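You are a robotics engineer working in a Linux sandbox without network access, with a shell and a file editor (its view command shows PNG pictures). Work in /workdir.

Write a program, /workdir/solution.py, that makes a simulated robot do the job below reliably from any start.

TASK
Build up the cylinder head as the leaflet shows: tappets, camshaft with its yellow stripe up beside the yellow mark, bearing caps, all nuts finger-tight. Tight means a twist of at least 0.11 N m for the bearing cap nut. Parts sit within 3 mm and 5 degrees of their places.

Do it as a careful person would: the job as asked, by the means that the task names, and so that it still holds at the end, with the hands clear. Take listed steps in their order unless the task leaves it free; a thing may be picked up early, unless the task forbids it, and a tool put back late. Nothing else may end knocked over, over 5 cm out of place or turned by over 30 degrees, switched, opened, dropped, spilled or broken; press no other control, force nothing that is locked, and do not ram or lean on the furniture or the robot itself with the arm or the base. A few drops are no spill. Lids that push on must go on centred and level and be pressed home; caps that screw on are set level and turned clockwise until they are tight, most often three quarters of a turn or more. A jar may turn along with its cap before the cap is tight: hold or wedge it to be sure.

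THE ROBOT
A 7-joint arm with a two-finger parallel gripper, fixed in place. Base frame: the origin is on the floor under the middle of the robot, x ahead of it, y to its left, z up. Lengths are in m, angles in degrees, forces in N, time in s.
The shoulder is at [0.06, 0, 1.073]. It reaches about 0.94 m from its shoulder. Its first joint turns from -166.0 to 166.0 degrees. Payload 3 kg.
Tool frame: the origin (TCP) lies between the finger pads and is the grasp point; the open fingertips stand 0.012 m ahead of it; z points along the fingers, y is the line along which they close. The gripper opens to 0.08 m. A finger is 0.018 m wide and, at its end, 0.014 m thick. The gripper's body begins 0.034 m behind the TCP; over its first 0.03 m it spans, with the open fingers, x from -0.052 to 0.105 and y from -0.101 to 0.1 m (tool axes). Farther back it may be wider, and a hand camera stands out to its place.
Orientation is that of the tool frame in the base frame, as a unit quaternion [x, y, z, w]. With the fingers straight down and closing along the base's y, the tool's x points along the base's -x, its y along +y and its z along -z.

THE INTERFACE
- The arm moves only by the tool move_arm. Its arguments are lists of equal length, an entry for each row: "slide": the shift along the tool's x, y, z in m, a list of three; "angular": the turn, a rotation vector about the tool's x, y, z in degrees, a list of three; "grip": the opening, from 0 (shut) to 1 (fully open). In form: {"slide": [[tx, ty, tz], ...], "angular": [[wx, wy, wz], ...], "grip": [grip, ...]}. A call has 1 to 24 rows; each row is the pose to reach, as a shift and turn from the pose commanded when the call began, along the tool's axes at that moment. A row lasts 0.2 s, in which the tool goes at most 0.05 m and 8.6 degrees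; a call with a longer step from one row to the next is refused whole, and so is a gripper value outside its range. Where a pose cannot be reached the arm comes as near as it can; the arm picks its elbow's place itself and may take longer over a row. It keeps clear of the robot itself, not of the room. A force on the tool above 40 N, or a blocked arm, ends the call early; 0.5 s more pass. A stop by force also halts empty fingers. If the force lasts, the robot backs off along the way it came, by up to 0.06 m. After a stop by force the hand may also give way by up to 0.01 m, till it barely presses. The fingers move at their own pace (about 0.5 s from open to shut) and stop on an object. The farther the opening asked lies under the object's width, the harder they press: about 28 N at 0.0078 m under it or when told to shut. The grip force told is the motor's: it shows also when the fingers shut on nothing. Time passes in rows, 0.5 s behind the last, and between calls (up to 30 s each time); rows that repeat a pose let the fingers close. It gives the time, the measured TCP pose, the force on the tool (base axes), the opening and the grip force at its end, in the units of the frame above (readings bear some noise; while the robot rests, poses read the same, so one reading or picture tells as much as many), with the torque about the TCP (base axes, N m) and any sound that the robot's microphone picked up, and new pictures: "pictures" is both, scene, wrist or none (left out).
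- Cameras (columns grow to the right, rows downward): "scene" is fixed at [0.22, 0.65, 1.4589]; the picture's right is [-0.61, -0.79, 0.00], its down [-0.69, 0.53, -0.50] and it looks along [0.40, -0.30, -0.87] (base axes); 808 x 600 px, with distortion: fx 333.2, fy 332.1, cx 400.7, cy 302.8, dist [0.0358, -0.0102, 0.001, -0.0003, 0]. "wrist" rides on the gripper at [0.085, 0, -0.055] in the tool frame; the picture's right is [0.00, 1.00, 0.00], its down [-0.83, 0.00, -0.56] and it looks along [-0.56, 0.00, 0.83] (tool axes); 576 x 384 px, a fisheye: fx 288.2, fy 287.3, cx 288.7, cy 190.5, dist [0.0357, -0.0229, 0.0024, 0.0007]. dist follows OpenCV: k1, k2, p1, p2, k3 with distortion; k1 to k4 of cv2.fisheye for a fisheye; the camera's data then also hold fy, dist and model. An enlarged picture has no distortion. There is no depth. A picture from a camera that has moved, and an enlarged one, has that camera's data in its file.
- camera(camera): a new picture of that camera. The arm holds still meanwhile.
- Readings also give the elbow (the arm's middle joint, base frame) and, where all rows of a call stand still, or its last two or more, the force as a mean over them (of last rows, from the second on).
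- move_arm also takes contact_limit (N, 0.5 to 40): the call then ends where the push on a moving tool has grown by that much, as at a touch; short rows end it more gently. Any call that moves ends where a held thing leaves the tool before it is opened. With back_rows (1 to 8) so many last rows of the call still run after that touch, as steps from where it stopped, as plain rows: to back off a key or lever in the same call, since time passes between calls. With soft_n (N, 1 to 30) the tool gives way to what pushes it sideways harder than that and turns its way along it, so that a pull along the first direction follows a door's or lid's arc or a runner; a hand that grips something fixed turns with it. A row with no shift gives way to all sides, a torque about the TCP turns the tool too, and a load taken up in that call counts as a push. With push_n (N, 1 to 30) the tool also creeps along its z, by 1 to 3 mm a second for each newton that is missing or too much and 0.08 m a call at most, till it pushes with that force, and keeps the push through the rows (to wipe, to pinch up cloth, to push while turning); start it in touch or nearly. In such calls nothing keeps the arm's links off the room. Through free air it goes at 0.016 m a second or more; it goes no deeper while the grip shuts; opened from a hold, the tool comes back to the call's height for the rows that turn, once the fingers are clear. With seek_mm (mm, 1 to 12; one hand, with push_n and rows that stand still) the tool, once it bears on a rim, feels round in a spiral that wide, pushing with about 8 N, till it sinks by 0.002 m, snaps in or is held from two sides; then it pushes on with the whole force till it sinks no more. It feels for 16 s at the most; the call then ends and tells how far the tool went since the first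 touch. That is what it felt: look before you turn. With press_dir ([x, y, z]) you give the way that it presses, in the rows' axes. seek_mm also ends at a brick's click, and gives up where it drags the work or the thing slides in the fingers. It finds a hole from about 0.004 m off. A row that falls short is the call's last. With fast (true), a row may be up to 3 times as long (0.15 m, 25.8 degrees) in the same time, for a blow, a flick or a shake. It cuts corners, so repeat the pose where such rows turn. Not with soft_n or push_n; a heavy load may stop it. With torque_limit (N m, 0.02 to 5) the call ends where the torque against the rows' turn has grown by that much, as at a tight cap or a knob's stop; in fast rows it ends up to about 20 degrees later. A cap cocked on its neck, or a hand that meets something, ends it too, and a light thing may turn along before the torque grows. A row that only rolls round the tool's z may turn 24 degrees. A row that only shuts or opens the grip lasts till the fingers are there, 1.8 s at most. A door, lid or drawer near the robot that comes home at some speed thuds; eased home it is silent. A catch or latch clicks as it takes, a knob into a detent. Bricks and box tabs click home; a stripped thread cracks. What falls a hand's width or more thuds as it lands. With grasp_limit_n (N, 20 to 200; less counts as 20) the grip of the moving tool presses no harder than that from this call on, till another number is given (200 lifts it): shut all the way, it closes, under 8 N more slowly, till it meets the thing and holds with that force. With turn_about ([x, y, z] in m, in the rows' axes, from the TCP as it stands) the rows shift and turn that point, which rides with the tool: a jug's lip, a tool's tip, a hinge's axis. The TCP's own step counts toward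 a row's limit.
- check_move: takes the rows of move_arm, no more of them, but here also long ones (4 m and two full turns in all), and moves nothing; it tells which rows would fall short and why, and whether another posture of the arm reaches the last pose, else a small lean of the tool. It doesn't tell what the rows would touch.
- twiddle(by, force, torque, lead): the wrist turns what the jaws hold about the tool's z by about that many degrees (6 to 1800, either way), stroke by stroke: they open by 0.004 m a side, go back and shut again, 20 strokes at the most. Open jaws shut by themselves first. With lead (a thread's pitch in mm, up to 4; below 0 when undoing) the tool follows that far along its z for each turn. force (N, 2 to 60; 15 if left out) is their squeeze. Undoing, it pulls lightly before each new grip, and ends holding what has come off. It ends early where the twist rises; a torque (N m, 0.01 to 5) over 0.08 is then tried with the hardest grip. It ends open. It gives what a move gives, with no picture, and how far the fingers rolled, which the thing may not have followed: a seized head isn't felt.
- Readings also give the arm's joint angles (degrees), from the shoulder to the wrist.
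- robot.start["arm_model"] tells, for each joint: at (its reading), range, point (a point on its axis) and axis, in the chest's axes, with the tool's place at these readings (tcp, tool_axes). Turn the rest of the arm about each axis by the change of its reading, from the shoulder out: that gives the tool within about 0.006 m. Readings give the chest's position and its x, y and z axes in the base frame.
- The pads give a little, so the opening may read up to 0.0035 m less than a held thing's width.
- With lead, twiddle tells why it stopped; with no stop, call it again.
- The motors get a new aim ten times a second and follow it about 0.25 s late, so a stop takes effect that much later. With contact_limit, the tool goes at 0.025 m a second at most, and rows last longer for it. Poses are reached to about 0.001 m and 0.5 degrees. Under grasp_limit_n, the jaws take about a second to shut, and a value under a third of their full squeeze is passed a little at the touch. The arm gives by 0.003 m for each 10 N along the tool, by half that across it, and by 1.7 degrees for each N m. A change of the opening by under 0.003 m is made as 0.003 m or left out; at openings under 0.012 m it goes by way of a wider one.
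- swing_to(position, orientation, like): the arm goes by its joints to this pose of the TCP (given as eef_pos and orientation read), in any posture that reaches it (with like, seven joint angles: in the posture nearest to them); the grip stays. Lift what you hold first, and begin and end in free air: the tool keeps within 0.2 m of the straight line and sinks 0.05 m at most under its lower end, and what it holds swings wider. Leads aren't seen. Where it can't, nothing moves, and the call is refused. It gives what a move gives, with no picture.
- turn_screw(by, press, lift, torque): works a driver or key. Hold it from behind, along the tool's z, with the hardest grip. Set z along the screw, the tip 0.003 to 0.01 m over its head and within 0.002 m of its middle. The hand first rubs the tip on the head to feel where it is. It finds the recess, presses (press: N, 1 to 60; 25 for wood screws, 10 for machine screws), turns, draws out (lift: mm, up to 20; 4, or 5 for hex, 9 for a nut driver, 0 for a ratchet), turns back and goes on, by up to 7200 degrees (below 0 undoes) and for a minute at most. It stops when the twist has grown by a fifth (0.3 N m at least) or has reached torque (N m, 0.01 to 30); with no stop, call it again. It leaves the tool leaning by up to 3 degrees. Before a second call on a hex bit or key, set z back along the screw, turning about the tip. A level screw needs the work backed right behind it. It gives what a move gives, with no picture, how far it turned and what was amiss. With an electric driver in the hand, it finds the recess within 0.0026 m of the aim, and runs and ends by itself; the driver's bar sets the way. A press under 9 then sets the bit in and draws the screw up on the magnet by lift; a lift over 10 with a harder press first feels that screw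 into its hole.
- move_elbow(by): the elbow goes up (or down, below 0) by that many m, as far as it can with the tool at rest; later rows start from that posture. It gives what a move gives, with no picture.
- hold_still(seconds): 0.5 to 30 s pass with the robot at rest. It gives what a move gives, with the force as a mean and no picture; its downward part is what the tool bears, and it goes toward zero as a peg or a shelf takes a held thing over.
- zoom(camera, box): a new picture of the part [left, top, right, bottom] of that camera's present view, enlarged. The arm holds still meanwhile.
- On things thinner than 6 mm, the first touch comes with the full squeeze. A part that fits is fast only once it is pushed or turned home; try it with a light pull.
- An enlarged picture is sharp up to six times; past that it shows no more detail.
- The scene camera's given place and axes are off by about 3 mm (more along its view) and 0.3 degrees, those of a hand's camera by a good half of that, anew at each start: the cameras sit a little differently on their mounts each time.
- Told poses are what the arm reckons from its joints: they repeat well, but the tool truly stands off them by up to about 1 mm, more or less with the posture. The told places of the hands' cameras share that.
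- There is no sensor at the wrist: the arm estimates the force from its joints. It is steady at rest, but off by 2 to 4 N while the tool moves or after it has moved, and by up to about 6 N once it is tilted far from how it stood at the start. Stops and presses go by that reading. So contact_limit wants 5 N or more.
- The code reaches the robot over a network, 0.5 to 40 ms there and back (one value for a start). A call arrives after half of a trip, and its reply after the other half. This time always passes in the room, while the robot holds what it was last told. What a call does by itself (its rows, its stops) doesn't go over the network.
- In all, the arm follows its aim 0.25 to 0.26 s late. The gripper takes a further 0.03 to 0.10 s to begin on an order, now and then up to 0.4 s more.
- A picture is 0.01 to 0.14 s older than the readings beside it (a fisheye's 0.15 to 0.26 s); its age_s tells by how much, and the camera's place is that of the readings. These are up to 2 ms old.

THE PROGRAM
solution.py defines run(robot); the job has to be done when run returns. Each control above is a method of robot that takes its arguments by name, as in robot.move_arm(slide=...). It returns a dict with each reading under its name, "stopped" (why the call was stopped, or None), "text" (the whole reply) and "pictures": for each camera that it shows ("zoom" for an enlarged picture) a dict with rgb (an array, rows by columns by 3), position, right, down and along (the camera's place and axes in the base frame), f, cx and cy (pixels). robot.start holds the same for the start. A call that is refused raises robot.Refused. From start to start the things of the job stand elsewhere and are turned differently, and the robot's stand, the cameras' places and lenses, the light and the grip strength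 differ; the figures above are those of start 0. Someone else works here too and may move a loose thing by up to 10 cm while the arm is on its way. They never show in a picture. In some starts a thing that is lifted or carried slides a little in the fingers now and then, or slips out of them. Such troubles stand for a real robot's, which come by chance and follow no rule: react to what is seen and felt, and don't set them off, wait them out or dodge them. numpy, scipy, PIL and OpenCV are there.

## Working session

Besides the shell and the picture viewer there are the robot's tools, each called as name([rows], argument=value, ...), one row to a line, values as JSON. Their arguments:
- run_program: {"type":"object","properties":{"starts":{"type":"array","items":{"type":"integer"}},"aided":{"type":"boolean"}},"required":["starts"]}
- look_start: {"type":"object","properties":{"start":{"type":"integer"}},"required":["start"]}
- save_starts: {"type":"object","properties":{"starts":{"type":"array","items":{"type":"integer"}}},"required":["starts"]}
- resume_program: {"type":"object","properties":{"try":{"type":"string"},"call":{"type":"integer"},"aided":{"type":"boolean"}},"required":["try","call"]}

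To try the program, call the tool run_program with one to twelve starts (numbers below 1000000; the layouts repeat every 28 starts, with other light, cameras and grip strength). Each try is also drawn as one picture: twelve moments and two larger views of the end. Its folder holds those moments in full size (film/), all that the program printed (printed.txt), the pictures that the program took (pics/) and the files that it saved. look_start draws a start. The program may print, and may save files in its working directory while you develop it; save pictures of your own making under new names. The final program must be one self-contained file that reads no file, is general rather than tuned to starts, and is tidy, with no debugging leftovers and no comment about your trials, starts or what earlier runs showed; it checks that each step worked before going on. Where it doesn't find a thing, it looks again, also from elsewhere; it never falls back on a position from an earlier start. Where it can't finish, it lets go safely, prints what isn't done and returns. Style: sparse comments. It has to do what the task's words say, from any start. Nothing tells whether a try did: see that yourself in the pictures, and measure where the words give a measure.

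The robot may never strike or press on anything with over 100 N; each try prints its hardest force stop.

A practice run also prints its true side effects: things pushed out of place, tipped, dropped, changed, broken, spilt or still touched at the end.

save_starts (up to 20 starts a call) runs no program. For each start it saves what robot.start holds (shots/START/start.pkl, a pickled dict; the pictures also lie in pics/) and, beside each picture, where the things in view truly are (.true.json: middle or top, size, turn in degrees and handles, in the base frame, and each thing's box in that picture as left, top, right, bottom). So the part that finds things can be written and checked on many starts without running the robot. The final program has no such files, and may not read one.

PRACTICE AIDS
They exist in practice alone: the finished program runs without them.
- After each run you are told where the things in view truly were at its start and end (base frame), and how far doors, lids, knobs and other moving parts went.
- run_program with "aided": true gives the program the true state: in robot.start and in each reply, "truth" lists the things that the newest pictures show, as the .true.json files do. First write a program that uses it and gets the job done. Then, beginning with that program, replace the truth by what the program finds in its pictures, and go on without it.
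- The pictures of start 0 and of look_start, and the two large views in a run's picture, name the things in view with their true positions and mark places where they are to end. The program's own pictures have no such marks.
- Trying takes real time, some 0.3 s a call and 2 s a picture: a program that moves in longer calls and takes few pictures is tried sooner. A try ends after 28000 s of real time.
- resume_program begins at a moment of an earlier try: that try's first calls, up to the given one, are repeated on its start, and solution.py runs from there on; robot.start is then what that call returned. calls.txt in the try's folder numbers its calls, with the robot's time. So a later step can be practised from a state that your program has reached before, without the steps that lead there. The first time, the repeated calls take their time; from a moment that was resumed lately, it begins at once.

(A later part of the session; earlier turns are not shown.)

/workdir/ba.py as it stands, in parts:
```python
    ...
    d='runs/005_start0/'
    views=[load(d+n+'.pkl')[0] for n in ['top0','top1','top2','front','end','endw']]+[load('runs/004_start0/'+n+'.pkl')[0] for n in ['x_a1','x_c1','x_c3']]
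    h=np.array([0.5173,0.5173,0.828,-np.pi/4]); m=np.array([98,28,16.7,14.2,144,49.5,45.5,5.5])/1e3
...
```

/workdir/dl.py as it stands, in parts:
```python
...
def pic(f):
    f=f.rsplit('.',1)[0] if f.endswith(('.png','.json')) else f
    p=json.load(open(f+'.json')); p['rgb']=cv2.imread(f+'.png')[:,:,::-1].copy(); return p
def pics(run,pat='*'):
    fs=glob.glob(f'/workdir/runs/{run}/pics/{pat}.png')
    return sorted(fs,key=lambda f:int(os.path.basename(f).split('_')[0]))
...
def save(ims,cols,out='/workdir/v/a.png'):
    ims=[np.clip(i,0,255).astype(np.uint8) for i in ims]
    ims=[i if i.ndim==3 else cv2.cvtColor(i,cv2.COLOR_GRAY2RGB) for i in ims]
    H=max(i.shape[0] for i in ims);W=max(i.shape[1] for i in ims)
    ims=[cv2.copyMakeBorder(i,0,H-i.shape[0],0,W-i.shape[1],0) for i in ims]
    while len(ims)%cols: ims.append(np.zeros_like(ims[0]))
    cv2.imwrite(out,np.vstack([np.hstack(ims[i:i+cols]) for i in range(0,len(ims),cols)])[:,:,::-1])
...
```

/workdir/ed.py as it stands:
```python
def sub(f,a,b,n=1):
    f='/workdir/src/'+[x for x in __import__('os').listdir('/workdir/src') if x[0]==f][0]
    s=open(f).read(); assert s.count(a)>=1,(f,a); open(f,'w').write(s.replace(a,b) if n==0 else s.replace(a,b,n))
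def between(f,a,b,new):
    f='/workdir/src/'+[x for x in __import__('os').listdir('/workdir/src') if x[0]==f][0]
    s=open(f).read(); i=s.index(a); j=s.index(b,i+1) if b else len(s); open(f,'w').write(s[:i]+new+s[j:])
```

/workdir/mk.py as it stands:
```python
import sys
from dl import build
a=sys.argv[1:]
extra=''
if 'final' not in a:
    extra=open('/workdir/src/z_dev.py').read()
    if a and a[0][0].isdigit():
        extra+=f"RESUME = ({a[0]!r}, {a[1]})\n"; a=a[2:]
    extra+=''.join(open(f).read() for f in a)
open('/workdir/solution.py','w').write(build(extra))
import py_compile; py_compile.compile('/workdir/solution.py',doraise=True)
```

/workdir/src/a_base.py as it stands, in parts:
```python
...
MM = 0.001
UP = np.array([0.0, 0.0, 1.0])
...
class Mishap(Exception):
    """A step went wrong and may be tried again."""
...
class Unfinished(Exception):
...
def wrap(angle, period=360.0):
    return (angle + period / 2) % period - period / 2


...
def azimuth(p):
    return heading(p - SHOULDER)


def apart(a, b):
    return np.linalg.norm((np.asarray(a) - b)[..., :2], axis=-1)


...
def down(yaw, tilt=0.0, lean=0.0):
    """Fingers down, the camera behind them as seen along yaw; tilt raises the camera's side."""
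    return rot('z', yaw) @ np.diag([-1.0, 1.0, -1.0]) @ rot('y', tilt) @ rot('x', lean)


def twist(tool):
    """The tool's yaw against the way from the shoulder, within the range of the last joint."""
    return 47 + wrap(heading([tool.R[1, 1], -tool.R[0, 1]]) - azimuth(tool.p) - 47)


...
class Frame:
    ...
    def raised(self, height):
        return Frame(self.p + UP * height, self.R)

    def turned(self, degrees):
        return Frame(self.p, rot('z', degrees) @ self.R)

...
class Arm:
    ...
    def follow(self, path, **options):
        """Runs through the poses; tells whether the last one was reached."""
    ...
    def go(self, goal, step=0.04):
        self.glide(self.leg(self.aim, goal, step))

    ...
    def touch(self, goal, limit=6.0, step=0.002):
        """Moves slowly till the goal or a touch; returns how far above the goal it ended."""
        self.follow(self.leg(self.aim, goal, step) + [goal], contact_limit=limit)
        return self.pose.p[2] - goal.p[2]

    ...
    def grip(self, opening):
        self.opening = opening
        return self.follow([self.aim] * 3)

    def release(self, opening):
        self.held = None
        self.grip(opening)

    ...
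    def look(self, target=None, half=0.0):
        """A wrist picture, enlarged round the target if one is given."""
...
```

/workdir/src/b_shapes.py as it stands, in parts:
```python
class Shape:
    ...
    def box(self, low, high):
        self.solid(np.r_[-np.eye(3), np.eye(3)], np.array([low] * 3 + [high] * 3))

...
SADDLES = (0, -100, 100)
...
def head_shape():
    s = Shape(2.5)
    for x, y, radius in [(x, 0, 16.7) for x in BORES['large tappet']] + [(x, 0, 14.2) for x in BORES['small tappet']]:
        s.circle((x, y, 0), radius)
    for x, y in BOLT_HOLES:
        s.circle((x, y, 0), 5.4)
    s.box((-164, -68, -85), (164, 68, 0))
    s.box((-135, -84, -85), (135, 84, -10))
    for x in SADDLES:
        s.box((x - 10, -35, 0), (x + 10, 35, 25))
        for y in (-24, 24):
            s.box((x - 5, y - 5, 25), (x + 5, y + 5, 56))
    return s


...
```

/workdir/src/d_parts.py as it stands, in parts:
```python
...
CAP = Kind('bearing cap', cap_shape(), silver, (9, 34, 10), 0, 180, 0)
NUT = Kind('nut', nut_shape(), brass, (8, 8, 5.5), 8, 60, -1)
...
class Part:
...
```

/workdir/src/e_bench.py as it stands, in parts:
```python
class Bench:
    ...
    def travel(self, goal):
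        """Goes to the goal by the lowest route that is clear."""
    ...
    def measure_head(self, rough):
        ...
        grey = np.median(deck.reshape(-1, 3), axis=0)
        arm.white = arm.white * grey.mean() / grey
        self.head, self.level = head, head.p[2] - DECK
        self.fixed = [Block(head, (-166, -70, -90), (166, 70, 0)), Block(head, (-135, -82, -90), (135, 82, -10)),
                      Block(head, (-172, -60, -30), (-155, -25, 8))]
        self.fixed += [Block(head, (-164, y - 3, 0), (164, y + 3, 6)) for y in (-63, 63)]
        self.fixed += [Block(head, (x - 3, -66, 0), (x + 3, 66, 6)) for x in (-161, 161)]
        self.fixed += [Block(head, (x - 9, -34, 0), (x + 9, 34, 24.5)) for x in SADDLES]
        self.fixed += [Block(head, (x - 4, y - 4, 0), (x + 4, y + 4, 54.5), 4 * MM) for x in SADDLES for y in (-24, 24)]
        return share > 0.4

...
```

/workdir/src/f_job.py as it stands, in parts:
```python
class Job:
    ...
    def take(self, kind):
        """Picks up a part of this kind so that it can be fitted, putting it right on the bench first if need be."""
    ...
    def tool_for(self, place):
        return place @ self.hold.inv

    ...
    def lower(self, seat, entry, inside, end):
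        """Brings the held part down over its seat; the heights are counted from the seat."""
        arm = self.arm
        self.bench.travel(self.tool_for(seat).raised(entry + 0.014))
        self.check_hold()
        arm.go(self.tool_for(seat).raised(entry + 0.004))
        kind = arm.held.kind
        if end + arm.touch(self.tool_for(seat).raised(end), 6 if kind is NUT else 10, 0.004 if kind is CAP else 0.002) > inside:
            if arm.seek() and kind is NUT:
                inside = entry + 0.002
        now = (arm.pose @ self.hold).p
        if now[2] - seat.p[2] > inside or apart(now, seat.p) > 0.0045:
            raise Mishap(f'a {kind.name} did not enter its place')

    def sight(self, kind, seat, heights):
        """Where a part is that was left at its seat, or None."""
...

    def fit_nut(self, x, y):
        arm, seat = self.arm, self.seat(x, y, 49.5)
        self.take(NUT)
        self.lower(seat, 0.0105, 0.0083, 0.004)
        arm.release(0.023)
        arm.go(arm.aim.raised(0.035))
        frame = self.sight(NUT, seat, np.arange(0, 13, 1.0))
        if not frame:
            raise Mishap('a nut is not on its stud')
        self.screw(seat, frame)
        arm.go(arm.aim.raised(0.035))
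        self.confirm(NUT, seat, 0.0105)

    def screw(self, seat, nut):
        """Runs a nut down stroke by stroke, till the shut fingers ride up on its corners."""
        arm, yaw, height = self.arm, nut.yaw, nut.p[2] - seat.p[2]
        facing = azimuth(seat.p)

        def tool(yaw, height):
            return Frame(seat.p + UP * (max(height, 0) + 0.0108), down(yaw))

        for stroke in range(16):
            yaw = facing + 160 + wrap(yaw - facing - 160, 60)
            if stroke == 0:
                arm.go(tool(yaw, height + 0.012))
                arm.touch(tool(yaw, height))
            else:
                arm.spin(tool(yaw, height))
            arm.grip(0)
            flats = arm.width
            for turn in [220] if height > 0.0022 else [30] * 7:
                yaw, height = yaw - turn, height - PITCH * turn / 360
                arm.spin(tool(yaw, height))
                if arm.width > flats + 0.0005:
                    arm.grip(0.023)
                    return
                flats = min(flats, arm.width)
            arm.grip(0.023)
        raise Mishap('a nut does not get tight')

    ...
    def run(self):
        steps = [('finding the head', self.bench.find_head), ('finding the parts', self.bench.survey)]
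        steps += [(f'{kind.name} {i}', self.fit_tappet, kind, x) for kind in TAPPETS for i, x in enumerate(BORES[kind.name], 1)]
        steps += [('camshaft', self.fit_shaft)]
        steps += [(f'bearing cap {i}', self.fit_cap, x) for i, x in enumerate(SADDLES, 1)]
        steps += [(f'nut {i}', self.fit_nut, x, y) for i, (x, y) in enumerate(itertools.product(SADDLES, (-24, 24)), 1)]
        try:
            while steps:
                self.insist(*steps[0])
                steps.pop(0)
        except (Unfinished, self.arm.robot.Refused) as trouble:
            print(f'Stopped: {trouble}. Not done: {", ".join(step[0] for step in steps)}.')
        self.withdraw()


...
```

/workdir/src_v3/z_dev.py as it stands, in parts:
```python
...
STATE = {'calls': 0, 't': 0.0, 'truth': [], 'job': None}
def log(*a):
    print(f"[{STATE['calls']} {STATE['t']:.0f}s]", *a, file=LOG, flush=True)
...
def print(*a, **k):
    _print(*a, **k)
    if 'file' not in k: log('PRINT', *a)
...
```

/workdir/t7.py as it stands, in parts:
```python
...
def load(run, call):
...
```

```bash
cd /workdir && grep STEP runs/037_start44/log.txt | tail -2 && cat > x3.py <<'E'

_wd = Job.withdraw
def _w(self):
    arm, bench = self.arm, self.bench
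    def yaw_of(seat):
        arm.look(seat.p, 0.02)
        t = min([x for x in STATE['truth'] if 'nut' in x['name']], key=lambda x: apart(x['centre'], seat.p))
        f = self.sight(NUT, seat, np.arange(-2, 3, 1.0))
        return t['yaw'], f
    for i, (x, y) in enumerate(itertools.product(SADDLES, (-24, 24))):
        seat = self.seat(x, y, 49.5); facing = azimuth(seat.p)
        arm.opening = 0.023
        top = Frame(seat.p + UP * 0.0108, down(facing + 100))
        bench.travel(top.raised(0.035))
        t0, f = yaw_of(seat)
        yaw = facing + 100 + wrap(f.yaw - facing - 100, 60)
        tool = lambda a: Frame(top.p, down(yaw - a))
        arm.go(tool(0).raised(0.012)); arm.touch(tool(0))
        if i < 3:
            arm.grip(0); out = []
            for a in (0, 2, 4, 6, 8, 10, 13, 16, 20):
                arm.follow([tool(a)] * 3); r = arm.robot.hold_still(seconds=1)
                out.append(f"{a}:{r['moment'][2]:+.2f}/{r['width']*1e3:.1f}")
            print(' '.join(out))
            arm.grip(0.023)
        else:
            r = arm.robot.twiddle(by=60, force=30, torque=[0.11, 0.15, 0.2][i - 3], lead=1.25); arm.reply = r; arm.aim = arm.pose
            print(r['stopped'], '|', [l for l in r['text'].split('\n') if not l.startswith(('time', 'eef', 'ori', 'wrist', 'width', 'grip', 'joint', 'elbow', 'chest'))])
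        arm.go(top.raised(0.035))
        t1, g = yaw_of(seat)
        print('nut', i, 'true yaw', t0, t1, 'seen', round(wrap(g.yaw - f.yaw, 60), 1))
    _wd(self)
Job.withdraw = _w
E
c=$(grep STEP runs/037_start44/log.txt | tail -1 | awk '{print $NF}'); python3 mk.py 037_start44 $c x3.py; echo $c
```

```text
[470 835s] STEP 14 nut 5 [100, -24] call 470
[540 958s] STEP 15 nut 6 [100, 24] call 540
540
```

resume_program(try="037_start44", call=540, aided=true)

```text
start 44: the program ran to its end; ended at 1236 s after 177 calls; force stops 0; side effects: none; picture: runs/038_start44/film.png
truly, at the start (base frame, m): large silver tappet middle [0.063, 0.772, 0.757], turned -56.0 degrees; small black tappet middle [0.104, 0.713, 0.757], turned -56.0 degrees; large silver tappet middle [0.16, 0.751, 0.757], turned -56.0 degrees; small black tappet middle [0.119, 0.811, 0.757], turned -56.0 degrees; large silver tappet middle [0.176, 0.849, 0.757], turned -56.0 degrees; small black tappet middle [0.216, 0.79, 0.757], turned -56.0 degrees; camshaft middle [0.301, 0.454, 0.769], turned -52.0 degrees; bearing cap middle [0.698, 0.405, 0.754], turned -60.0 degrees; bearing cap middle [0.724, 0.358, 0.754], turned -65.0 degrees; bearing cap middle [0.75, 0.31, 0.754], turned -61.0 degrees; bearing cap nut middle [0.628, 0.368, 0.749], turned -62.0 degrees; bearing cap nut middle [0.584, 0.344, 0.749], turned -53.0 degrees; bearing cap nut middle [0.654, 0.32, 0.749], turned -45.0 degrees; bearing cap nut middle [0.61, 0.296, 0.749], turned -36.0 degrees; bearing cap nut middle [0.679, 0.272, 0.749], turned -28.0 degrees; bearing cap nut middle [0.635, 0.249, 0.749], turned -19.0 degrees
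truly, at the end (base frame, m): large silver tappet middle [0.427, 0.609, 0.82], turned -101.0 degrees; large silver tappet middle [0.356, 0.679, 0.82], turned -91.0 degrees; small black tappet middle [0.538, 0.497, 0.82], turned -106.0 degrees; large silver tappet middle [0.497, 0.538, 0.82], turned -55.0 degrees; small black tappet middle [0.467, 0.568, 0.82], turned -89.0 degrees; camshaft middle [0.436, 0.599, 0.848], turned -45.0 degrees; bearing cap middle [0.447, 0.588, 0.858], turned -45.0 degrees; bearing cap middle [0.376, 0.659, 0.858], turned -45.0 degrees; bearing cap middle [0.518, 0.517, 0.858], turned -45.0 degrees; bearing cap nut middle [0.464, 0.605, 0.874], turned -81.0 degrees; bearing cap nut middle [0.43, 0.571, 0.874], turned -82.0 degrees; bearing cap nut middle [0.535, 0.535, 0.874], turned -22.0 degrees; bearing cap nut middle [0.501, 0.501, 0.874], turned -82.0 degrees; bearing cap nut middle [0.393, 0.676, 0.874], turned -21.0 degrees; bearing cap nut middle [0.359, 0.642, 0.874], turned 38.0 degrees; cylinder head leaflet middle [0.592, 0.788, 0.873], turned -55.0 degrees
0:+0.28/12.6 2:+0.27/12.5 4:+0.36/12.6 6:+0.30/12.6 8:+0.34/12.6 10:+0.36/12.6 13:+0.45/12.8 16:+0.37/13.0 20:+0.21/13.4
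nut 0 true yaw -73.0 -82.0 seen -9.2
0:+0.24/12.5 2:+0.37/12.6 4:+0.43/12.8 6:+0.36/13.0 8:+0.32/13.0 10:+0.24/13.2 13:+0.23/13.4 16:+0.13/13.7 20:+0.05/13.9
nut 1 true yaw -81.0 -81.0 seen -0.8
0:+0.34/12.6 2:+0.37/12.6 4:+0.40/12.6 6:+0.35/12.6 8:+0.41/12.6 10:+0.35/12.6 13:+0.33/12.8 16:+0.38/13.0 20:+0.33/13.4
nut 2 true yaw 46.0 38.0 seen -8.7
the twist at the wrist rose to the torque asked for | ['mean force: [0.75, 2.13, 2.74]', 'moment: [-0.33, 0.03, 0.2]', 'fingers rolled: 2.0', 'strokes: 2', 'stopped: the twist at the wrist rose to the torque asked for']
nut 3 true yaw -21.0 -21.0 seen -0.6
the twist at the wrist rose to the torque asked for | ['mean force: [1.7, 1.36, 1.58]', 'moment: [-0.32, 0.07, 0.22]', 'fingers rolled: 2.0', 'strokes: 2', 'stopped: the twist at the wrist rose to the torque asked for']
nut 4 true yaw -74.0 -82.0 seen -8.1
None | ['mean force: [0.07, 2.59, 0.25]', 'moment: [-0.41, 0.0, 0.09]', 'fingers rolled: 60.0', 'strokes: 3']
nut 5 true yaw -21.0 -22.0 seen -0.2
real 326 cpu 5 loose 0 fitted 16
```

```bash
cd /workdir && python3 - <<'E'
import pickle,cv2,numpy as np
from dl import *
st=pickle.load(open('runs/038_start44/state.pkl','rb'))
c=max(st['truths'])
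for x in st['truths'][c]:
    if 'nut' not in x['name']: print(x)
import glob
print([f for f in glob.glob('runs/002_start1/pics/*.png')][:40])
print(glob.glob('v/*'))
E
```

```text
{'name': 'large silver tappet', 'centre': [0.427, 0.609, 0.82], 'size': [0.033, 0.033, 0.026], 'yaw': -101.0, 'tilt': 0, 'foot_top_z': [0.807, 0.833]}
{'name': 'small black tappet', 'centre': [0.397, 0.638, 0.82], 'size': [0.028, 0.028, 0.026], 'yaw': -101.0, 'tilt': 0, 'foot_top_z': [0.807, 0.833]}
{'name': 'large silver tappet', 'centre': [0.356, 0.679, 0.82], 'size': [0.033, 0.033, 0.026], 'yaw': -91.0, 'tilt': 0, 'foot_top_z': [0.807, 0.833]}
{'name': 'small black tappet', 'centre': [0.538, 0.497, 0.82], 'size': [0.028, 0.028, 0.026], 'yaw': -106.0, 'tilt': 0, 'foot_top_z': [0.807, 0.833]}
{'name': 'large silver tappet', 'centre': [0.497, 0.538, 0.82], 'size': [0.033, 0.033, 0.026], 'yaw': -55.0, 'tilt': 0, 'foot_top_z': [0.807, 0.833]}
{'name': 'small black tappet', 'centre': [0.467, 0.568, 0.82], 'size': [0.028, 0.028, 0.026], 'yaw': -89.0, 'tilt': 0, 'foot_top_z': [0.807, 0.833]}
{'name': 'camshaft', 'centre': [0.436, 0.599, 0.848], 'size': [0.325, 0.044, 0.044], 'yaw': -45.0, 'tilt': 1, 'foot_top_z': [0.826, 0.871]}
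{'name': 'bearing cap', 'centre': [0.447, 0.588, 0.858], 'size': [0.018, 0.068, 0.02], 'yaw': -45.0, 'tilt': 0, 'foot_top_z': [0.848, 0.868]}
{'name': 'bearing cap', 'centre': [0.376, 0.659, 0.858], 'size': [0.018, 0.068, 0.02], 'yaw': -45.0, 'tilt': 0, 'foot_top_z': [0.848, 0.868]}
{'name': 'bearing cap', 'centre': [0.518, 0.517, 0.858], 'size': [0.018, 0.068, 0.02], 'yaw': -45.0, 'tilt': 0, 'foot_top_z': [0.848, 0.868]}
['runs/002_start1/pics/000_scene.png', 'runs/002_start1/pics/000_wrist.png']
['v/o1', 'v/m0.png', 'v/a.png', 'v/pol.pkl', 'v/c.png', 'v/m9.png', 'v/m18.png', 'v/b.png', 'v/m27.png']
```

```bash
cd /workdir && for r in 004 005; do ls runs/${r}_start0/pics/*.png | wc -l; done; python3 - <<'E'
from dl import *
fs=pics('004_start0')[:24]
save([cv2.putText(cv2.resize(pic(f)['rgb'],(192,160),interpolation=cv2.INTER_AREA),os.path.basename(f)[:8],(2,14),0,0.5,(0,255,0),1) for f in fs],8)
E
```

```text
11
27
```

View /workdir/v/a.png

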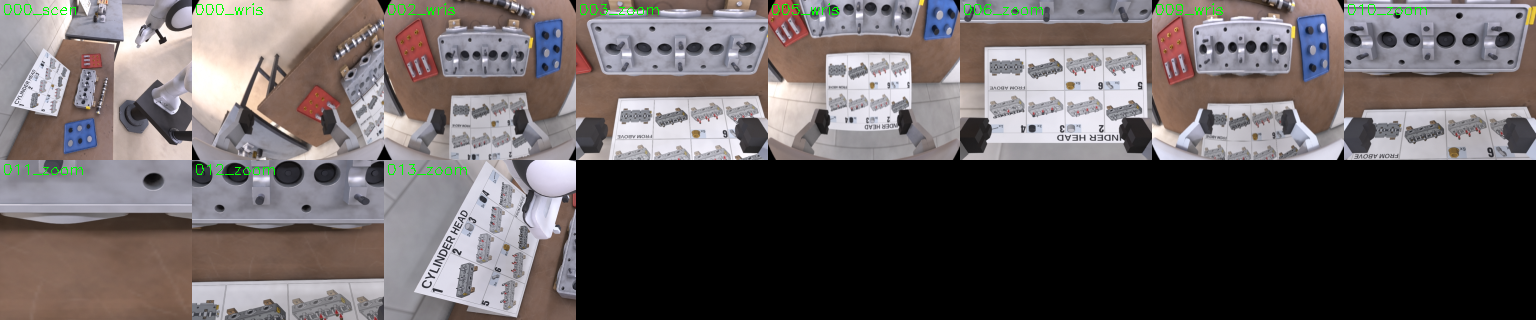

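```bash
cd /workdir && python3 - <<'E'
from dl import *
a=pic('runs/004_start0/pics/006_zoom.png')['rgb'][::-1,::-1]
print(a.shape)
save([cv2.resize(a[40:430],None,fx=2.2,fy=2.2,interpolation=cv2.INTER_CUBIC)],1)
E
```

```text
(576, 576, 3)
```

View /workdir/v/a.png

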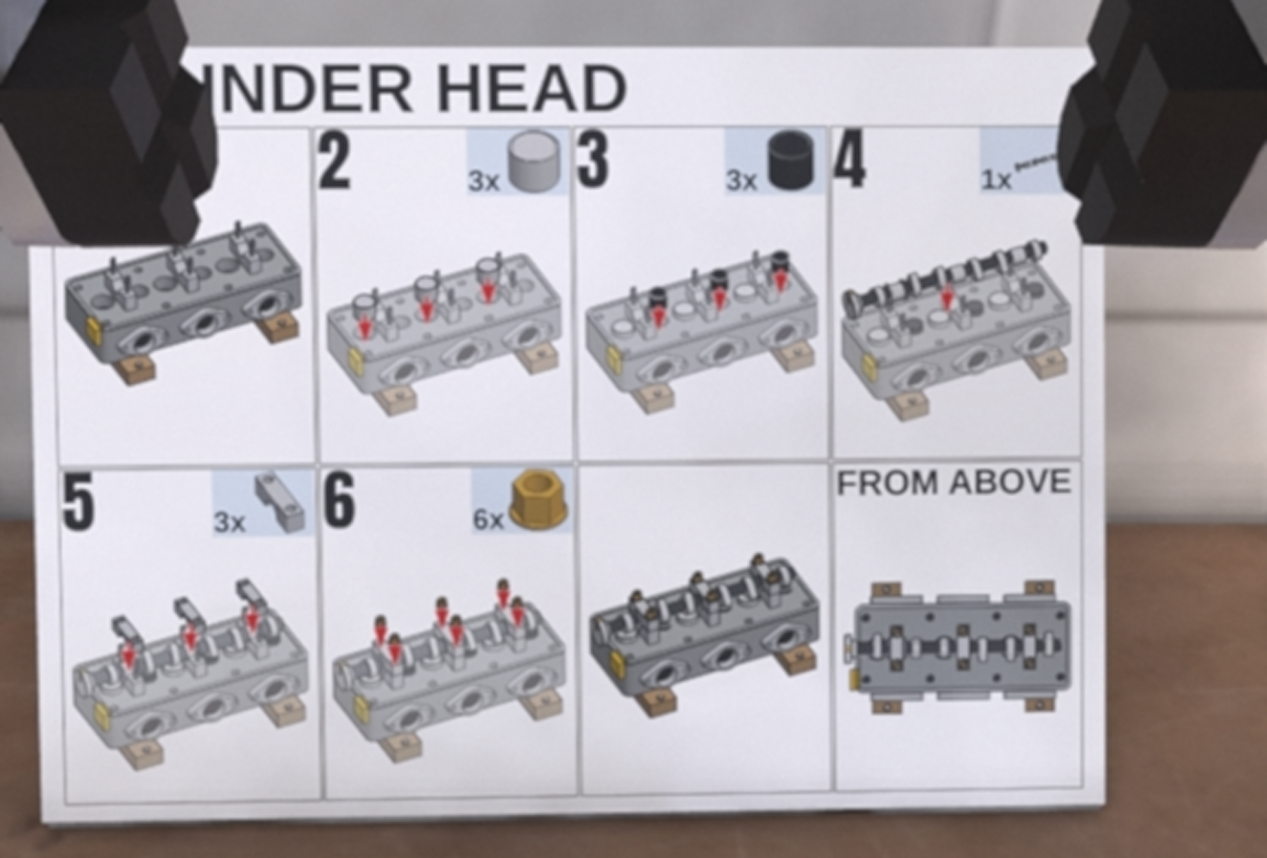

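```bash
cd /workdir && python3 - <<'E'
from ed import *
sub('b','''LOBES = ''','''STUDS = [(x, y) for x in SADDLES for y in (-24, 24)]
LOBES = ''')
sub('b','''        s.box((x - 10, -35, 0), (x + 10, 35, 25))
        for y in (-24, 24):
            s.box((x - 5, y - 5, 25), (x + 5, y + 5, 56))
''','''        s.box((x - 10, -35, 0), (x + 10, 35, 25))
    for x, y in STUDS:
        s.box((x - 5, y - 5, 25), (x + 5, y + 5, 56))
''')
sub('e','''54.5), 4 * MM) for x in SADDLES for y in (-24, 24)]''','''54.5), 4 * MM) for x, y in STUDS]''')
between('f','    def fit_nut(','    def screw(','''    def fit_nut(self, stud):
        """Sets a nut on the stud if it has none and runs it down tight; returns how far its flats turned."""
        arm, seat = self.arm, self.seat(*stud, 49.5)
        if not any(part.kind is NUT and apart(part.frame.p, seat.p) < 0.01 for part in self.bench.fitted):
            self.take(NUT)
            self.lower(seat, 0.0105, 0.0083, 0.004)
            arm.release(0.023)
            self.bench.fitted.append(Part(NUT, seat))
        before = self.find_nut(seat)
        self.screw(seat, before)
        after = self.find_nut(seat)
        if after.p[2] - seat.p[2] > 0.003:
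            raise Mishap('a nut sticks above its seat')
        return abs(wrap(after.yaw - before.yaw, 60))

    def find_nut(self, seat):
        arm, bench = self.arm, self.bench
        arm.opening = 0.023
        for turn in (twist(arm.aim), 30, 120):
            hover = Frame(seat.p + UP * 0.052, down(azimuth(seat.p) + turn))
            (arm.go if apart(arm.aim.p, seat.p) < 0.01 else bench.travel)(hover)
            frame = self.sight(NUT, seat, np.arange(-2, 13, 1.0))
            if frame:
                return frame
        bench.fitted = [part for part in bench.fitted if part.kind is not NUT or apart(part.frame.p, seat.p) > 0.01]
        self.dropped.add(NUT)
        raise Mishap('a nut is not on its stud')

    def retighten(self):
        """A cap settles under its second nut and leaves the first slack, so all are gone round till none gives."""
        firm = 0
        for stud in STUDS * 4:
            firm = firm + 1 if self.fit_nut(stud) < 3 else 1
            if firm == len(STUDS):
                return
        raise Unfinished('the nuts keep giving')

''')
sub('f','''            for turn in [220] if height > 0.0022 else [30] * 7:''','''            for turn in [220] if height > 0.0022 else [22] * 10:''')
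sub('f','''        steps += [(f'nut {i}', self.fit_nut, x, y) for i, (x, y) in enumerate(itertools.product(SADDLES, (-24, 24)), 1)]
''','''        steps += [(f'nut {i}', self.fit_nut, stud) for i, stud in enumerate(STUDS, 1)]
        steps += [('going round the nuts', self.retighten)]
''')
sub('f','''        if end + arm.touch(self.tool_for(seat).raised(end), 6 if kind is NUT else 10, 0.004 if kind is CAP else 0.002) > inside:
''','''        limit, step = {NUT: (6, 0.001), CAP: (10, 0.004)}.get(kind, (10, 0.002))
        if end + arm.touch(self.tool_for(seat).raised(end), limit, step) > inside:
''')
E
cat > noscrew.py <<'E'

Job.screw = lambda self, seat, nut: None
Job.retighten = lambda self: None
_fn = Job.find_nut
Job.find_nut = lambda self, seat: _fn(self, seat).raised(-0.008)
E
cat >> src/z_dev.py <<'E'
_fit_nut = Job.fit_nut
def _fnut(self, stud):
    r = _fit_nut(self, stud)
    log('TURNED', stud, round(r, 1))
    return r
Job.fit_nut = _fnut
E
python3 mk.py
```

```text
(no output)
```

run_program(starts=[3,4,16,17,22,24,26])

```text
start 3: the program ran to its end; ended at 1289 s after 760 calls; force stops 0; side effects: none; picture: runs/039_start3/film.png
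truly, at the start (base frame, m): large silver tappet middle [0.06, 0.682, 0.757], turned -8.0 degrees; small black tappet middle [0.131, 0.672, 0.757], turned -8.0 degrees; large silver tappet middle [0.141, 0.74, 0.757], turned -8.0 degrees; small black tappet middle [0.07, 0.75, 0.757], turned -8.0 degrees; large silver tappet middle [0.079, 0.817, 0.757], turned -8.0 degrees; small black tappet middle [0.15, 0.807, 0.757], turned -8.0 degrees; camshaft middle [0.206, 0.323, 0.769], turned -45.0 degrees; bearing cap middle [0.541, 0.382, 0.754], turned -56.0 degrees; bearing cap middle [0.569, 0.336, 0.754], turned -61.0 degrees; bearing cap middle [0.597, 0.29, 0.754], turned -57.0 degrees; bearing cap nut middle [0.473, 0.34, 0.749], turned -58.0 degrees; bearing cap nut middle [0.43, 0.314, 0.749], turned -49.0 degrees; bearing cap nut middle [0.501, 0.294, 0.749], turned -41.0 degrees; bearing cap nut middle [0.458, 0.268, 0.749], turned -32.0 degrees; bearing cap nut middle [0.529, 0.248, 0.749], turned -24.0 degrees; bearing cap nut middle [0.487, 0.222, 0.749], turned -15.0 degrees
truly, at the end (base frame, m): large silver tappet middle [0.214, 0.609, 0.82], turned -90.0 degrees; large silver tappet middle [0.285, 0.538, 0.82], turned 37.0 degrees; small black tappet middle [0.255, 0.568, 0.82], turned -143.0 degrees; large silver tappet middle [0.356, 0.467, 0.82], turned -51.0 degrees; small black tappet middle [0.326, 0.497, 0.82], turned -40.0 degrees; camshaft middle [0.294, 0.529, 0.848], turned -45.0 degrees; bearing cap middle [0.376, 0.447, 0.858], turned -45.0 degrees; bearing cap middle [0.235, 0.589, 0.858], turned -45.0 degrees; bearing cap middle [0.305, 0.518, 0.858], turned -46.0 degrees; bearing cap nut middle [0.359, 0.43, 0.874], turned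 -89.0 degrees; bearing cap nut middle [0.393, 0.464, 0.874], turned -28.0 degrees; bearing cap nut middle [0.252, 0.605, 0.874], turned -27.0 degrees; bearing cap nut middle [0.218, 0.571, 0.874], turned -88.0 degrees; bearing cap nut middle [0.322, 0.535, 0.874], turned -28.0 degrees; bearing cap nut middle [0.288, 0.501, 0.874], turned 32.0 degrees; tappet tray middle [0.105, 0.745, 0.746], turned -8.0 degrees
camshaft: a camshaft slipped out of the fingers
real 1153 cpu 51 loose 0 fitted 16

start 4: the program ran to its end; ended at 1186 s after 720 calls; force stops 0; side effects: none; picture: runs/039_start4/film.png
truly, at the start (base frame, m): large silver tappet middle [0.17, 0.677, 0.757], turned -15.0 degrees; small black tappet middle [0.24, 0.658, 0.757], turned -15.0 degrees; large silver tappet middle [0.258, 0.723, 0.757], turned -15.0 degrees; small black tappet middle [0.188, 0.742, 0.757], turned -15.0 degrees; large silver tappet middle [0.206, 0.808, 0.757], turned -15.0 degrees; small black tappet middle [0.276, 0.789, 0.757], turned -15.0 degrees; camshaft middle [0.3, 0.317, 0.769], turned -49.0 degrees; bearing cap middle [0.702, 0.263, 0.754], turned -52.0 degrees; bearing cap middle [0.733, 0.219, 0.754], turned -57.0 degrees; bearing cap middle [0.765, 0.176, 0.754], turned -53.0 degrees; bearing cap nut middle [0.637, 0.216, 0.749], turned -54.0 degrees; bearing cap nut middle [0.596, 0.187, 0.749], turned -45.0 degrees; bearing cap nut middle [0.669, 0.173, 0.749], turned -37.0 degrees; bearing cap nut middle [0.628, 0.143, 0.749], turned -28.0 degrees; bearing cap nut middle [0.7, 0.129, 0.749], turned -20.0 degrees; bearing cap nut middle [0.66, 0.1, 0.749], turned -11.0 degrees
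truly, at the end (base frame, m): small black tappet middle [0.397, 0.497, 0.82], turned -40.0 degrees; large silver tappet middle [0.426, 0.467, 0.82], turned -35.0 degrees; small black tappet middle [0.467, 0.426, 0.82], turned -51.0 degrees; large silver tappet middle [0.497, 0.397, 0.82], turned -50.0 degrees; small black tappet middle [0.538, 0.356, 0.82], turned -46.0 degrees; camshaft middle [0.436, 0.457, 0.848], turned -45.0 degrees; bearing cap middle [0.447, 0.446, 0.858], turned -45.0 degrees; bearing cap middle [0.376, 0.517, 0.858], turned -45.0 degrees; bearing cap middle [0.518, 0.376, 0.858], turned -45.0 degrees; bearing cap nut middle [0.359, 0.501, 0.874], turned -20.0 degrees; bearing cap nut middle [0.464, 0.464, 0.874], turned -80.0 degrees; bearing cap nut middle [0.501, 0.359, 0.874], turned -21.0 degrees; bearing cap nut middle [0.393, 0.535, 0.874], turned 41.0 degrees; bearing cap nut middle [0.535, 0.393, 0.874], turned -20.0 degrees; bearing cap nut middle [0.43, 0.43, 0.874], turned 38.0 degrees; camshaft rest middle [0.311, 0.305, 0.754], turned -49.0 degrees
small tappet 3: a small tappet slipped out of the fingers
real 1066 cpu 47 loose 0 fitted 16

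start 16: the program ran to its end; ended at 1250 s after 731 calls; force stops 0; side effects: none; picture: runs/039_start16/film.png
truly, at the start (base frame, m): large silver tappet middle [0.063, 0.772, 0.757], turned -56.0 degrees; small black tappet middle [0.104, 0.713, 0.757], turned -56.0 degrees; large silver tappet middle [0.16, 0.751, 0.757], turned -56.0 degrees; small black tappet middle [0.119, 0.811, 0.757], turned -56.0 degrees; large silver tappet middle [0.176, 0.849, 0.757], turned -56.0 degrees; small black tappet middle [0.216, 0.79, 0.757], turned -56.0 degrees; camshaft middle [0.301, 0.454, 0.769], turned -52.0 degrees; bearing cap middle [0.698, 0.405, 0.754], turned -60.0 degrees; bearing cap middle [0.724, 0.358, 0.754], turned -65.0 degrees; bearing cap middle [0.75, 0.31, 0.754], turned -61.0 degrees; bearing cap nut middle [0.628, 0.368, 0.749], turned -62.0 degrees; bearing cap nut middle [0.584, 0.344, 0.749], turned -53.0 degrees; bearing cap nut middle [0.654, 0.32, 0.749], turned -45.0 degrees; bearing cap nut middle [0.61, 0.296, 0.749], turned -36.0 degrees; bearing cap nut middle [0.679, 0.272, 0.749], turned -28.0 degrees; bearing cap nut middle [0.635, 0.249, 0.749], turned -19.0 degrees
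truly, at the end (base frame, m): large silver tappet middle [0.427, 0.609, 0.82], turned -139.0 degrees; small black tappet middle [0.397, 0.639, 0.82], turned -101.0 degrees; large silver tappet middle [0.356, 0.679, 0.82], turned -92.0 degrees; small black tappet middle [0.538, 0.497, 0.82], turned -100.0 degrees; large silver tappet middle [0.497, 0.538, 0.82], turned -92.0 degrees; small black tappet middle [0.467, 0.568, 0.82], turned -89.0 degrees; camshaft middle [0.436, 0.599, 0.848], turned -45.0 degrees; bearing cap middle [0.447, 0.588, 0.858], turned -45.0 degrees; bearing cap middle [0.376, 0.659, 0.858], turned -45.0 degrees; bearing cap middle [0.518, 0.518, 0.858], turned -45.0 degrees; bearing cap nut middle [0.393, 0.676, 0.874], turned -89.0 degrees; bearing cap nut middle [0.43, 0.571, 0.874], turned -90.0 degrees; bearing cap nut middle [0.535, 0.535, 0.874], turned -29.0 degrees; bearing cap nut middle [0.501, 0.501, 0.874], turned -89.0 degrees; bearing cap nut middle [0.359, 0.642, 0.874], turned -30.0 degrees; bearing cap nut middle [0.464, 0.605, 0.874], turned 31.0 degrees
real 1108 cpu 44 loose 0 fitted 16

start 17: the program ran to its end; ended at 1236 s after 732 calls; force stops 0; side effects: none; picture: runs/039_start17/film.png
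truly, at the start (base frame, m): large silver tappet middle [0.05, 0.722, 0.757], turned -34.0 degrees; small black tappet middle [0.109, 0.682, 0.757], turned -34.0 degrees; large silver tappet middle [0.147, 0.739, 0.757], turned -34.0 degrees; small black tappet middle [0.087, 0.779, 0.757], turned -34.0 degrees; large silver tappet middle [0.125, 0.835, 0.757], turned -34.0 degrees; small black tappet middle [0.185, 0.795, 0.757], turned -34.0 degrees; camshaft middle [0.237, 0.438, 0.769], turned -49.0 degrees; bearing cap middle [0.521, 0.345, 0.754], turned -37.0 degrees; bearing cap middle [0.563, 0.311, 0.754], turned -42.0 degrees; bearing cap middle [0.605, 0.277, 0.754], turned -38.0 degrees; bearing cap nut middle [0.471, 0.283, 0.749], turned -39.0 degrees; bearing cap nut middle [0.44, 0.244, 0.749], turned -30.0 degrees; bearing cap nut middle [0.513, 0.249, 0.749], turned -22.0 degrees; bearing cap nut middle [0.482, 0.21, 0.749], turned -13.0 degrees; bearing cap nut middle [0.555, 0.215, 0.749], turned -5.0 degrees; bearing cap nut middle [0.524, 0.176, 0.749], turned 4.0 degrees
truly, at the end (base frame, m): large silver tappet middle [0.32, 0.644, 0.82], turned -79.0 degrees; small black tappet middle [0.361, 0.603, 0.82], turned -82.0 degrees; large silver tappet middle [0.391, 0.574, 0.82], turned -80.0 degrees; small black tappet middle [0.432, 0.532, 0.82], turned -79.0 degrees; large silver tappet middle [0.462, 0.503, 0.82], turned -71.0 degrees; small black tappet middle [0.503, 0.462, 0.82], turned -72.0 degrees; camshaft middle [0.401, 0.564, 0.848], turned -45.0 degrees; bearing cap middle [0.482, 0.483, 0.858], turned -45.0 degrees; bearing cap middle [0.412, 0.553, 0.858], turned -45.0 degrees; bearing cap middle [0.34, 0.624, 0.858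], turned -45.0 degrees; bearing cap nut middle [0.324, 0.607, 0.874], turned -26.0 degrees; bearing cap nut middle [0.429, 0.57, 0.874], turned -84.0 degrees; bearing cap nut middle [0.465, 0.465, 0.874], turned -26.0 degrees; bearing cap nut middle [0.358, 0.641, 0.874], turned 36.0 degrees; bearing cap nut middle [0.499, 0.499, 0.874], turned 36.0 degrees; bearing cap nut middle [0.395, 0.536, 0.874], turned 35.0 degrees
real 1122 cpu 44 loose 0 fitted 16

start 22: the program ran to its end; ended at 1156 s after 677 calls; force stops 0; side effects: none; picture: runs/039_start22/film.png
truly, at the start (base frame, m): large silver tappet middle [0.088, 0.507, 0.757], turned -57.0 degrees; small black tappet middle [0.128, 0.447, 0.757], turned -57.0 degrees; large silver tappet middle [0.185, 0.485, 0.757], turned -57.0 degrees; small black tappet middle [0.145, 0.545, 0.757], turned -57.0 degrees; large silver tappet middle [0.202, 0.582, 0.757], turned -57.0 degrees; small black tappet middle [0.241, 0.522, 0.757], turned -57.0 degrees; camshaft middle [0.352, 0.232, 0.769], turned -43.0 degrees; bearing cap middle [0.682, 0.225, 0.754], turned -48.0 degrees; bearing cap middle [0.717, 0.183, 0.754], turned -53.0 degrees; bearing cap middle [0.751, 0.142, 0.754], turned -49.0 degrees; bearing cap nut middle [0.621, 0.173, 0.749], turned -50.0 degrees; bearing cap nut middle [0.583, 0.141, 0.749], turned -41.0 degrees; bearing cap nut middle [0.656, 0.132, 0.749], turned -33.0 degrees; bearing cap nut middle [0.617, 0.1, 0.749], turned -24.0 degrees; bearing cap nut middle [0.69, 0.091, 0.749], turned -16.0 degrees; bearing cap nut middle [0.652, 0.059, 0.749], turned -7.0 degrees
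truly, at the end (base frame, m): large silver tappet middle [0.356, 0.467, 0.82], turned -103.0 degrees; small black tappet middle [0.397, 0.426, 0.82], turned -92.0 degrees; large silver tappet middle [0.497, 0.326, 0.82], turned -132.0 degrees; small black tappet middle [0.467, 0.356, 0.82], turned -94.0 degrees; large silver tappet middle [0.427, 0.397, 0.82], turned -131.0 degrees; small black tappet middle [0.538, 0.285, 0.82], turned 79.0 degrees; camshaft middle [0.436, 0.387, 0.848], turned -45.0 degrees; bearing cap middle [0.447, 0.376, 0.858], turned -45.0 degrees; bearing cap middle [0.376, 0.447, 0.858], turned -45.0 degrees; bearing cap middle [0.518, 0.305, 0.858], turned -45.0 degrees; bearing cap nut middle [0.501, 0.288, 0.874], turned -88.0 degrees; bearing cap nut middle [0.535, 0.322, 0.874], turned -27.0 degrees; bearing cap nut middle [0.359, 0.43, 0.874], turned -28.0 degrees; bearing cap nut middle [0.43, 0.359, 0.874], turned 33.0 degrees; bearing cap nut middle [0.393, 0.464, 0.874], turned 33.0 degrees; bearing cap nut middle [0.464, 0.393, 0.874], turned 33.0 degrees
real 1039 cpu 49 loose 0 fitted 16

start 24: the program ran to its end; ended at 1300 s after 766 calls; force stops 0; side effects: none; picture: runs/039_start24/film.png
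truly, at the start (base frame, m): large silver tappet middle [0.259, 0.675, 0.757], turned -15.0 degrees; small black tappet middle [0.328, 0.656, 0.757], turned -15.0 degrees; large silver tappet middle [0.346, 0.721, 0.757], turned -15.0 degrees; small black tappet middle [0.277, 0.74, 0.757], turned -15.0 degrees; large silver tappet middle [0.295, 0.806, 0.757], turned -15.0 degrees; small black tappet middle [0.365, 0.787, 0.757], turned -15.0 degrees; camshaft middle [0.391, 0.357, 0.769], turned -52.0 degrees; bearing cap middle [0.775, 0.341, 0.754], turned -57.0 degrees; bearing cap middle [0.803, 0.295, 0.754], turned -62.0 degrees; bearing cap middle [0.831, 0.248, 0.754], turned -58.0 degrees; bearing cap nut middle [0.707, 0.3, 0.749], turned -59.0 degrees; bearing cap nut middle [0.664, 0.274, 0.749], turned -50.0 degrees; bearing cap nut middle [0.735, 0.254, 0.749], turned -42.0 degrees; bearing cap nut middle [0.692, 0.228, 0.749], turned -33.0 degrees; bearing cap nut middle [0.762, 0.207, 0.749], turned -25.0 degrees; bearing cap nut middle [0.72, 0.182, 0.749], turned -16.0 degrees
truly, at the end (base frame, m): large silver tappet middle [0.426, 0.609, 0.82], turned -11.0 degrees; small black tappet middle [0.538, 0.497, 0.82], turned 129.0 degrees; large silver tappet middle [0.497, 0.538, 0.82], turned -146.0 degrees; small black tappet middle [0.468, 0.568, 0.82], turned -49.0 degrees; large silver tappet middle [0.568, 0.467, 0.82], turned -38.0 degrees; small black tappet middle [0.609, 0.426, 0.82], turned -36.0 degrees; camshaft middle [0.507, 0.528, 0.848], turned -45.0 degrees; bearing cap middle [0.518, 0.518, 0.858], turned -45.0 degrees; bearing cap middle [0.447, 0.588, 0.858], turned -45.0 degrees; bearing cap middle [0.589, 0.447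, 0.858], turned -45.0 degrees; bearing cap nut middle [0.464, 0.605, 0.874], turned -28.0 degrees; bearing cap nut middle [0.43, 0.571, 0.874], turned -89.0 degrees; bearing cap nut middle [0.605, 0.464, 0.874], turned -28.0 degrees; bearing cap nut middle [0.571, 0.43, 0.874], turned 32.0 degrees; bearing cap nut middle [0.535, 0.535, 0.874], turned -28.0 degrees; bearing cap nut middle [0.501, 0.501, 0.874], turned 31.0 degrees
large tappet 2: a large tappet slipped out of the fingers
real 1140 cpu 51 loose 0 fitted 16

start 26: the program ran to its end; ended at 1479 s after 850 calls; force stops 1, the hardest at 40 N; side effects: none; picture: runs/039_start26/film.png
truly, at the start (base frame, m): large silver tappet middle [0.603, 0.51, 0.757], turned -105.0 degrees; small black tappet middle [0.585, 0.44, 0.757], turned -105.0 degrees; large silver tappet middle [0.651, 0.423, 0.757], turned -105.0 degrees; small black tappet middle [0.669, 0.493, 0.757], turned -105.0 degrees; large silver tappet middle [0.735, 0.476, 0.757], turned -105.0 degrees; small black tappet middle [0.717, 0.406, 0.757], turned -105.0 degrees; camshaft middle [0.546, 0.138, 0.769], turned -78.0 degrees; bearing cap middle [0.849, -0.213, 0.754], turned -94.0 degrees; bearing cap middle [0.843, -0.267, 0.754], turned -99.0 degrees; bearing cap middle [0.838, -0.32, 0.754], turned -95.0 degrees; bearing cap nut middle [0.719, -0.2, 0.749], turned -87.0 degrees; bearing cap nut middle [0.714, -0.254, 0.749], turned -70.0 degrees
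truly, at the end (base frame, m): large silver tappet middle [0.732, 0.129, 0.82], turned -143.0 degrees; small black tappet middle [0.732, 0.171, 0.82], turned -146.0 degrees; large silver tappet middle [0.732, 0.229, 0.82], turned -145.0 degrees; small black tappet middle [0.732, 0.071, 0.82], turned -64.0 degrees; large silver tappet middle [0.732, 0.029, 0.82], turned -134.0 degrees; camshaft middle [0.732, 0.115, 0.848], turned -90.0 degrees; bearing cap middle [0.732, 0.1, 0.858], turned -90.0 degrees; bearing cap middle [0.731, 0.2, 0.858], turned -90.0 degrees; bearing cap middle [0.732, 0.0, 0.858], turned -90.0 degrees; bearing cap nut middle [0.756, 0.0, 0.874], turned -73.0 degrees; bearing cap nut middle [0.708, 0.0, 0.874], turned -134.0 degrees; bearing cap nut middle [0.756, 0.2, 0.874], turned -73.0 degrees; bearing cap nut middle [0.708, 0.2, 0.874], turned -15.0 degrees; bearing cap nut middle [0.756, 0.1, 0.874], turned -74.0 degrees; bearing cap nut middle [0.708, 0.1, 0.874], turned -15.0 degrees; cylinder head leaflet middle [1.029, 0.12, 0.873], turned -95.0 degrees
large tappet 3: a large tappet slipped out of the fingers
small tappet 1: a small tappet slipped out of the fingers
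small tappet 3: a small tappet slipped out of the fingers
real 1267 cpu 52 loose 0 fitted 16
```

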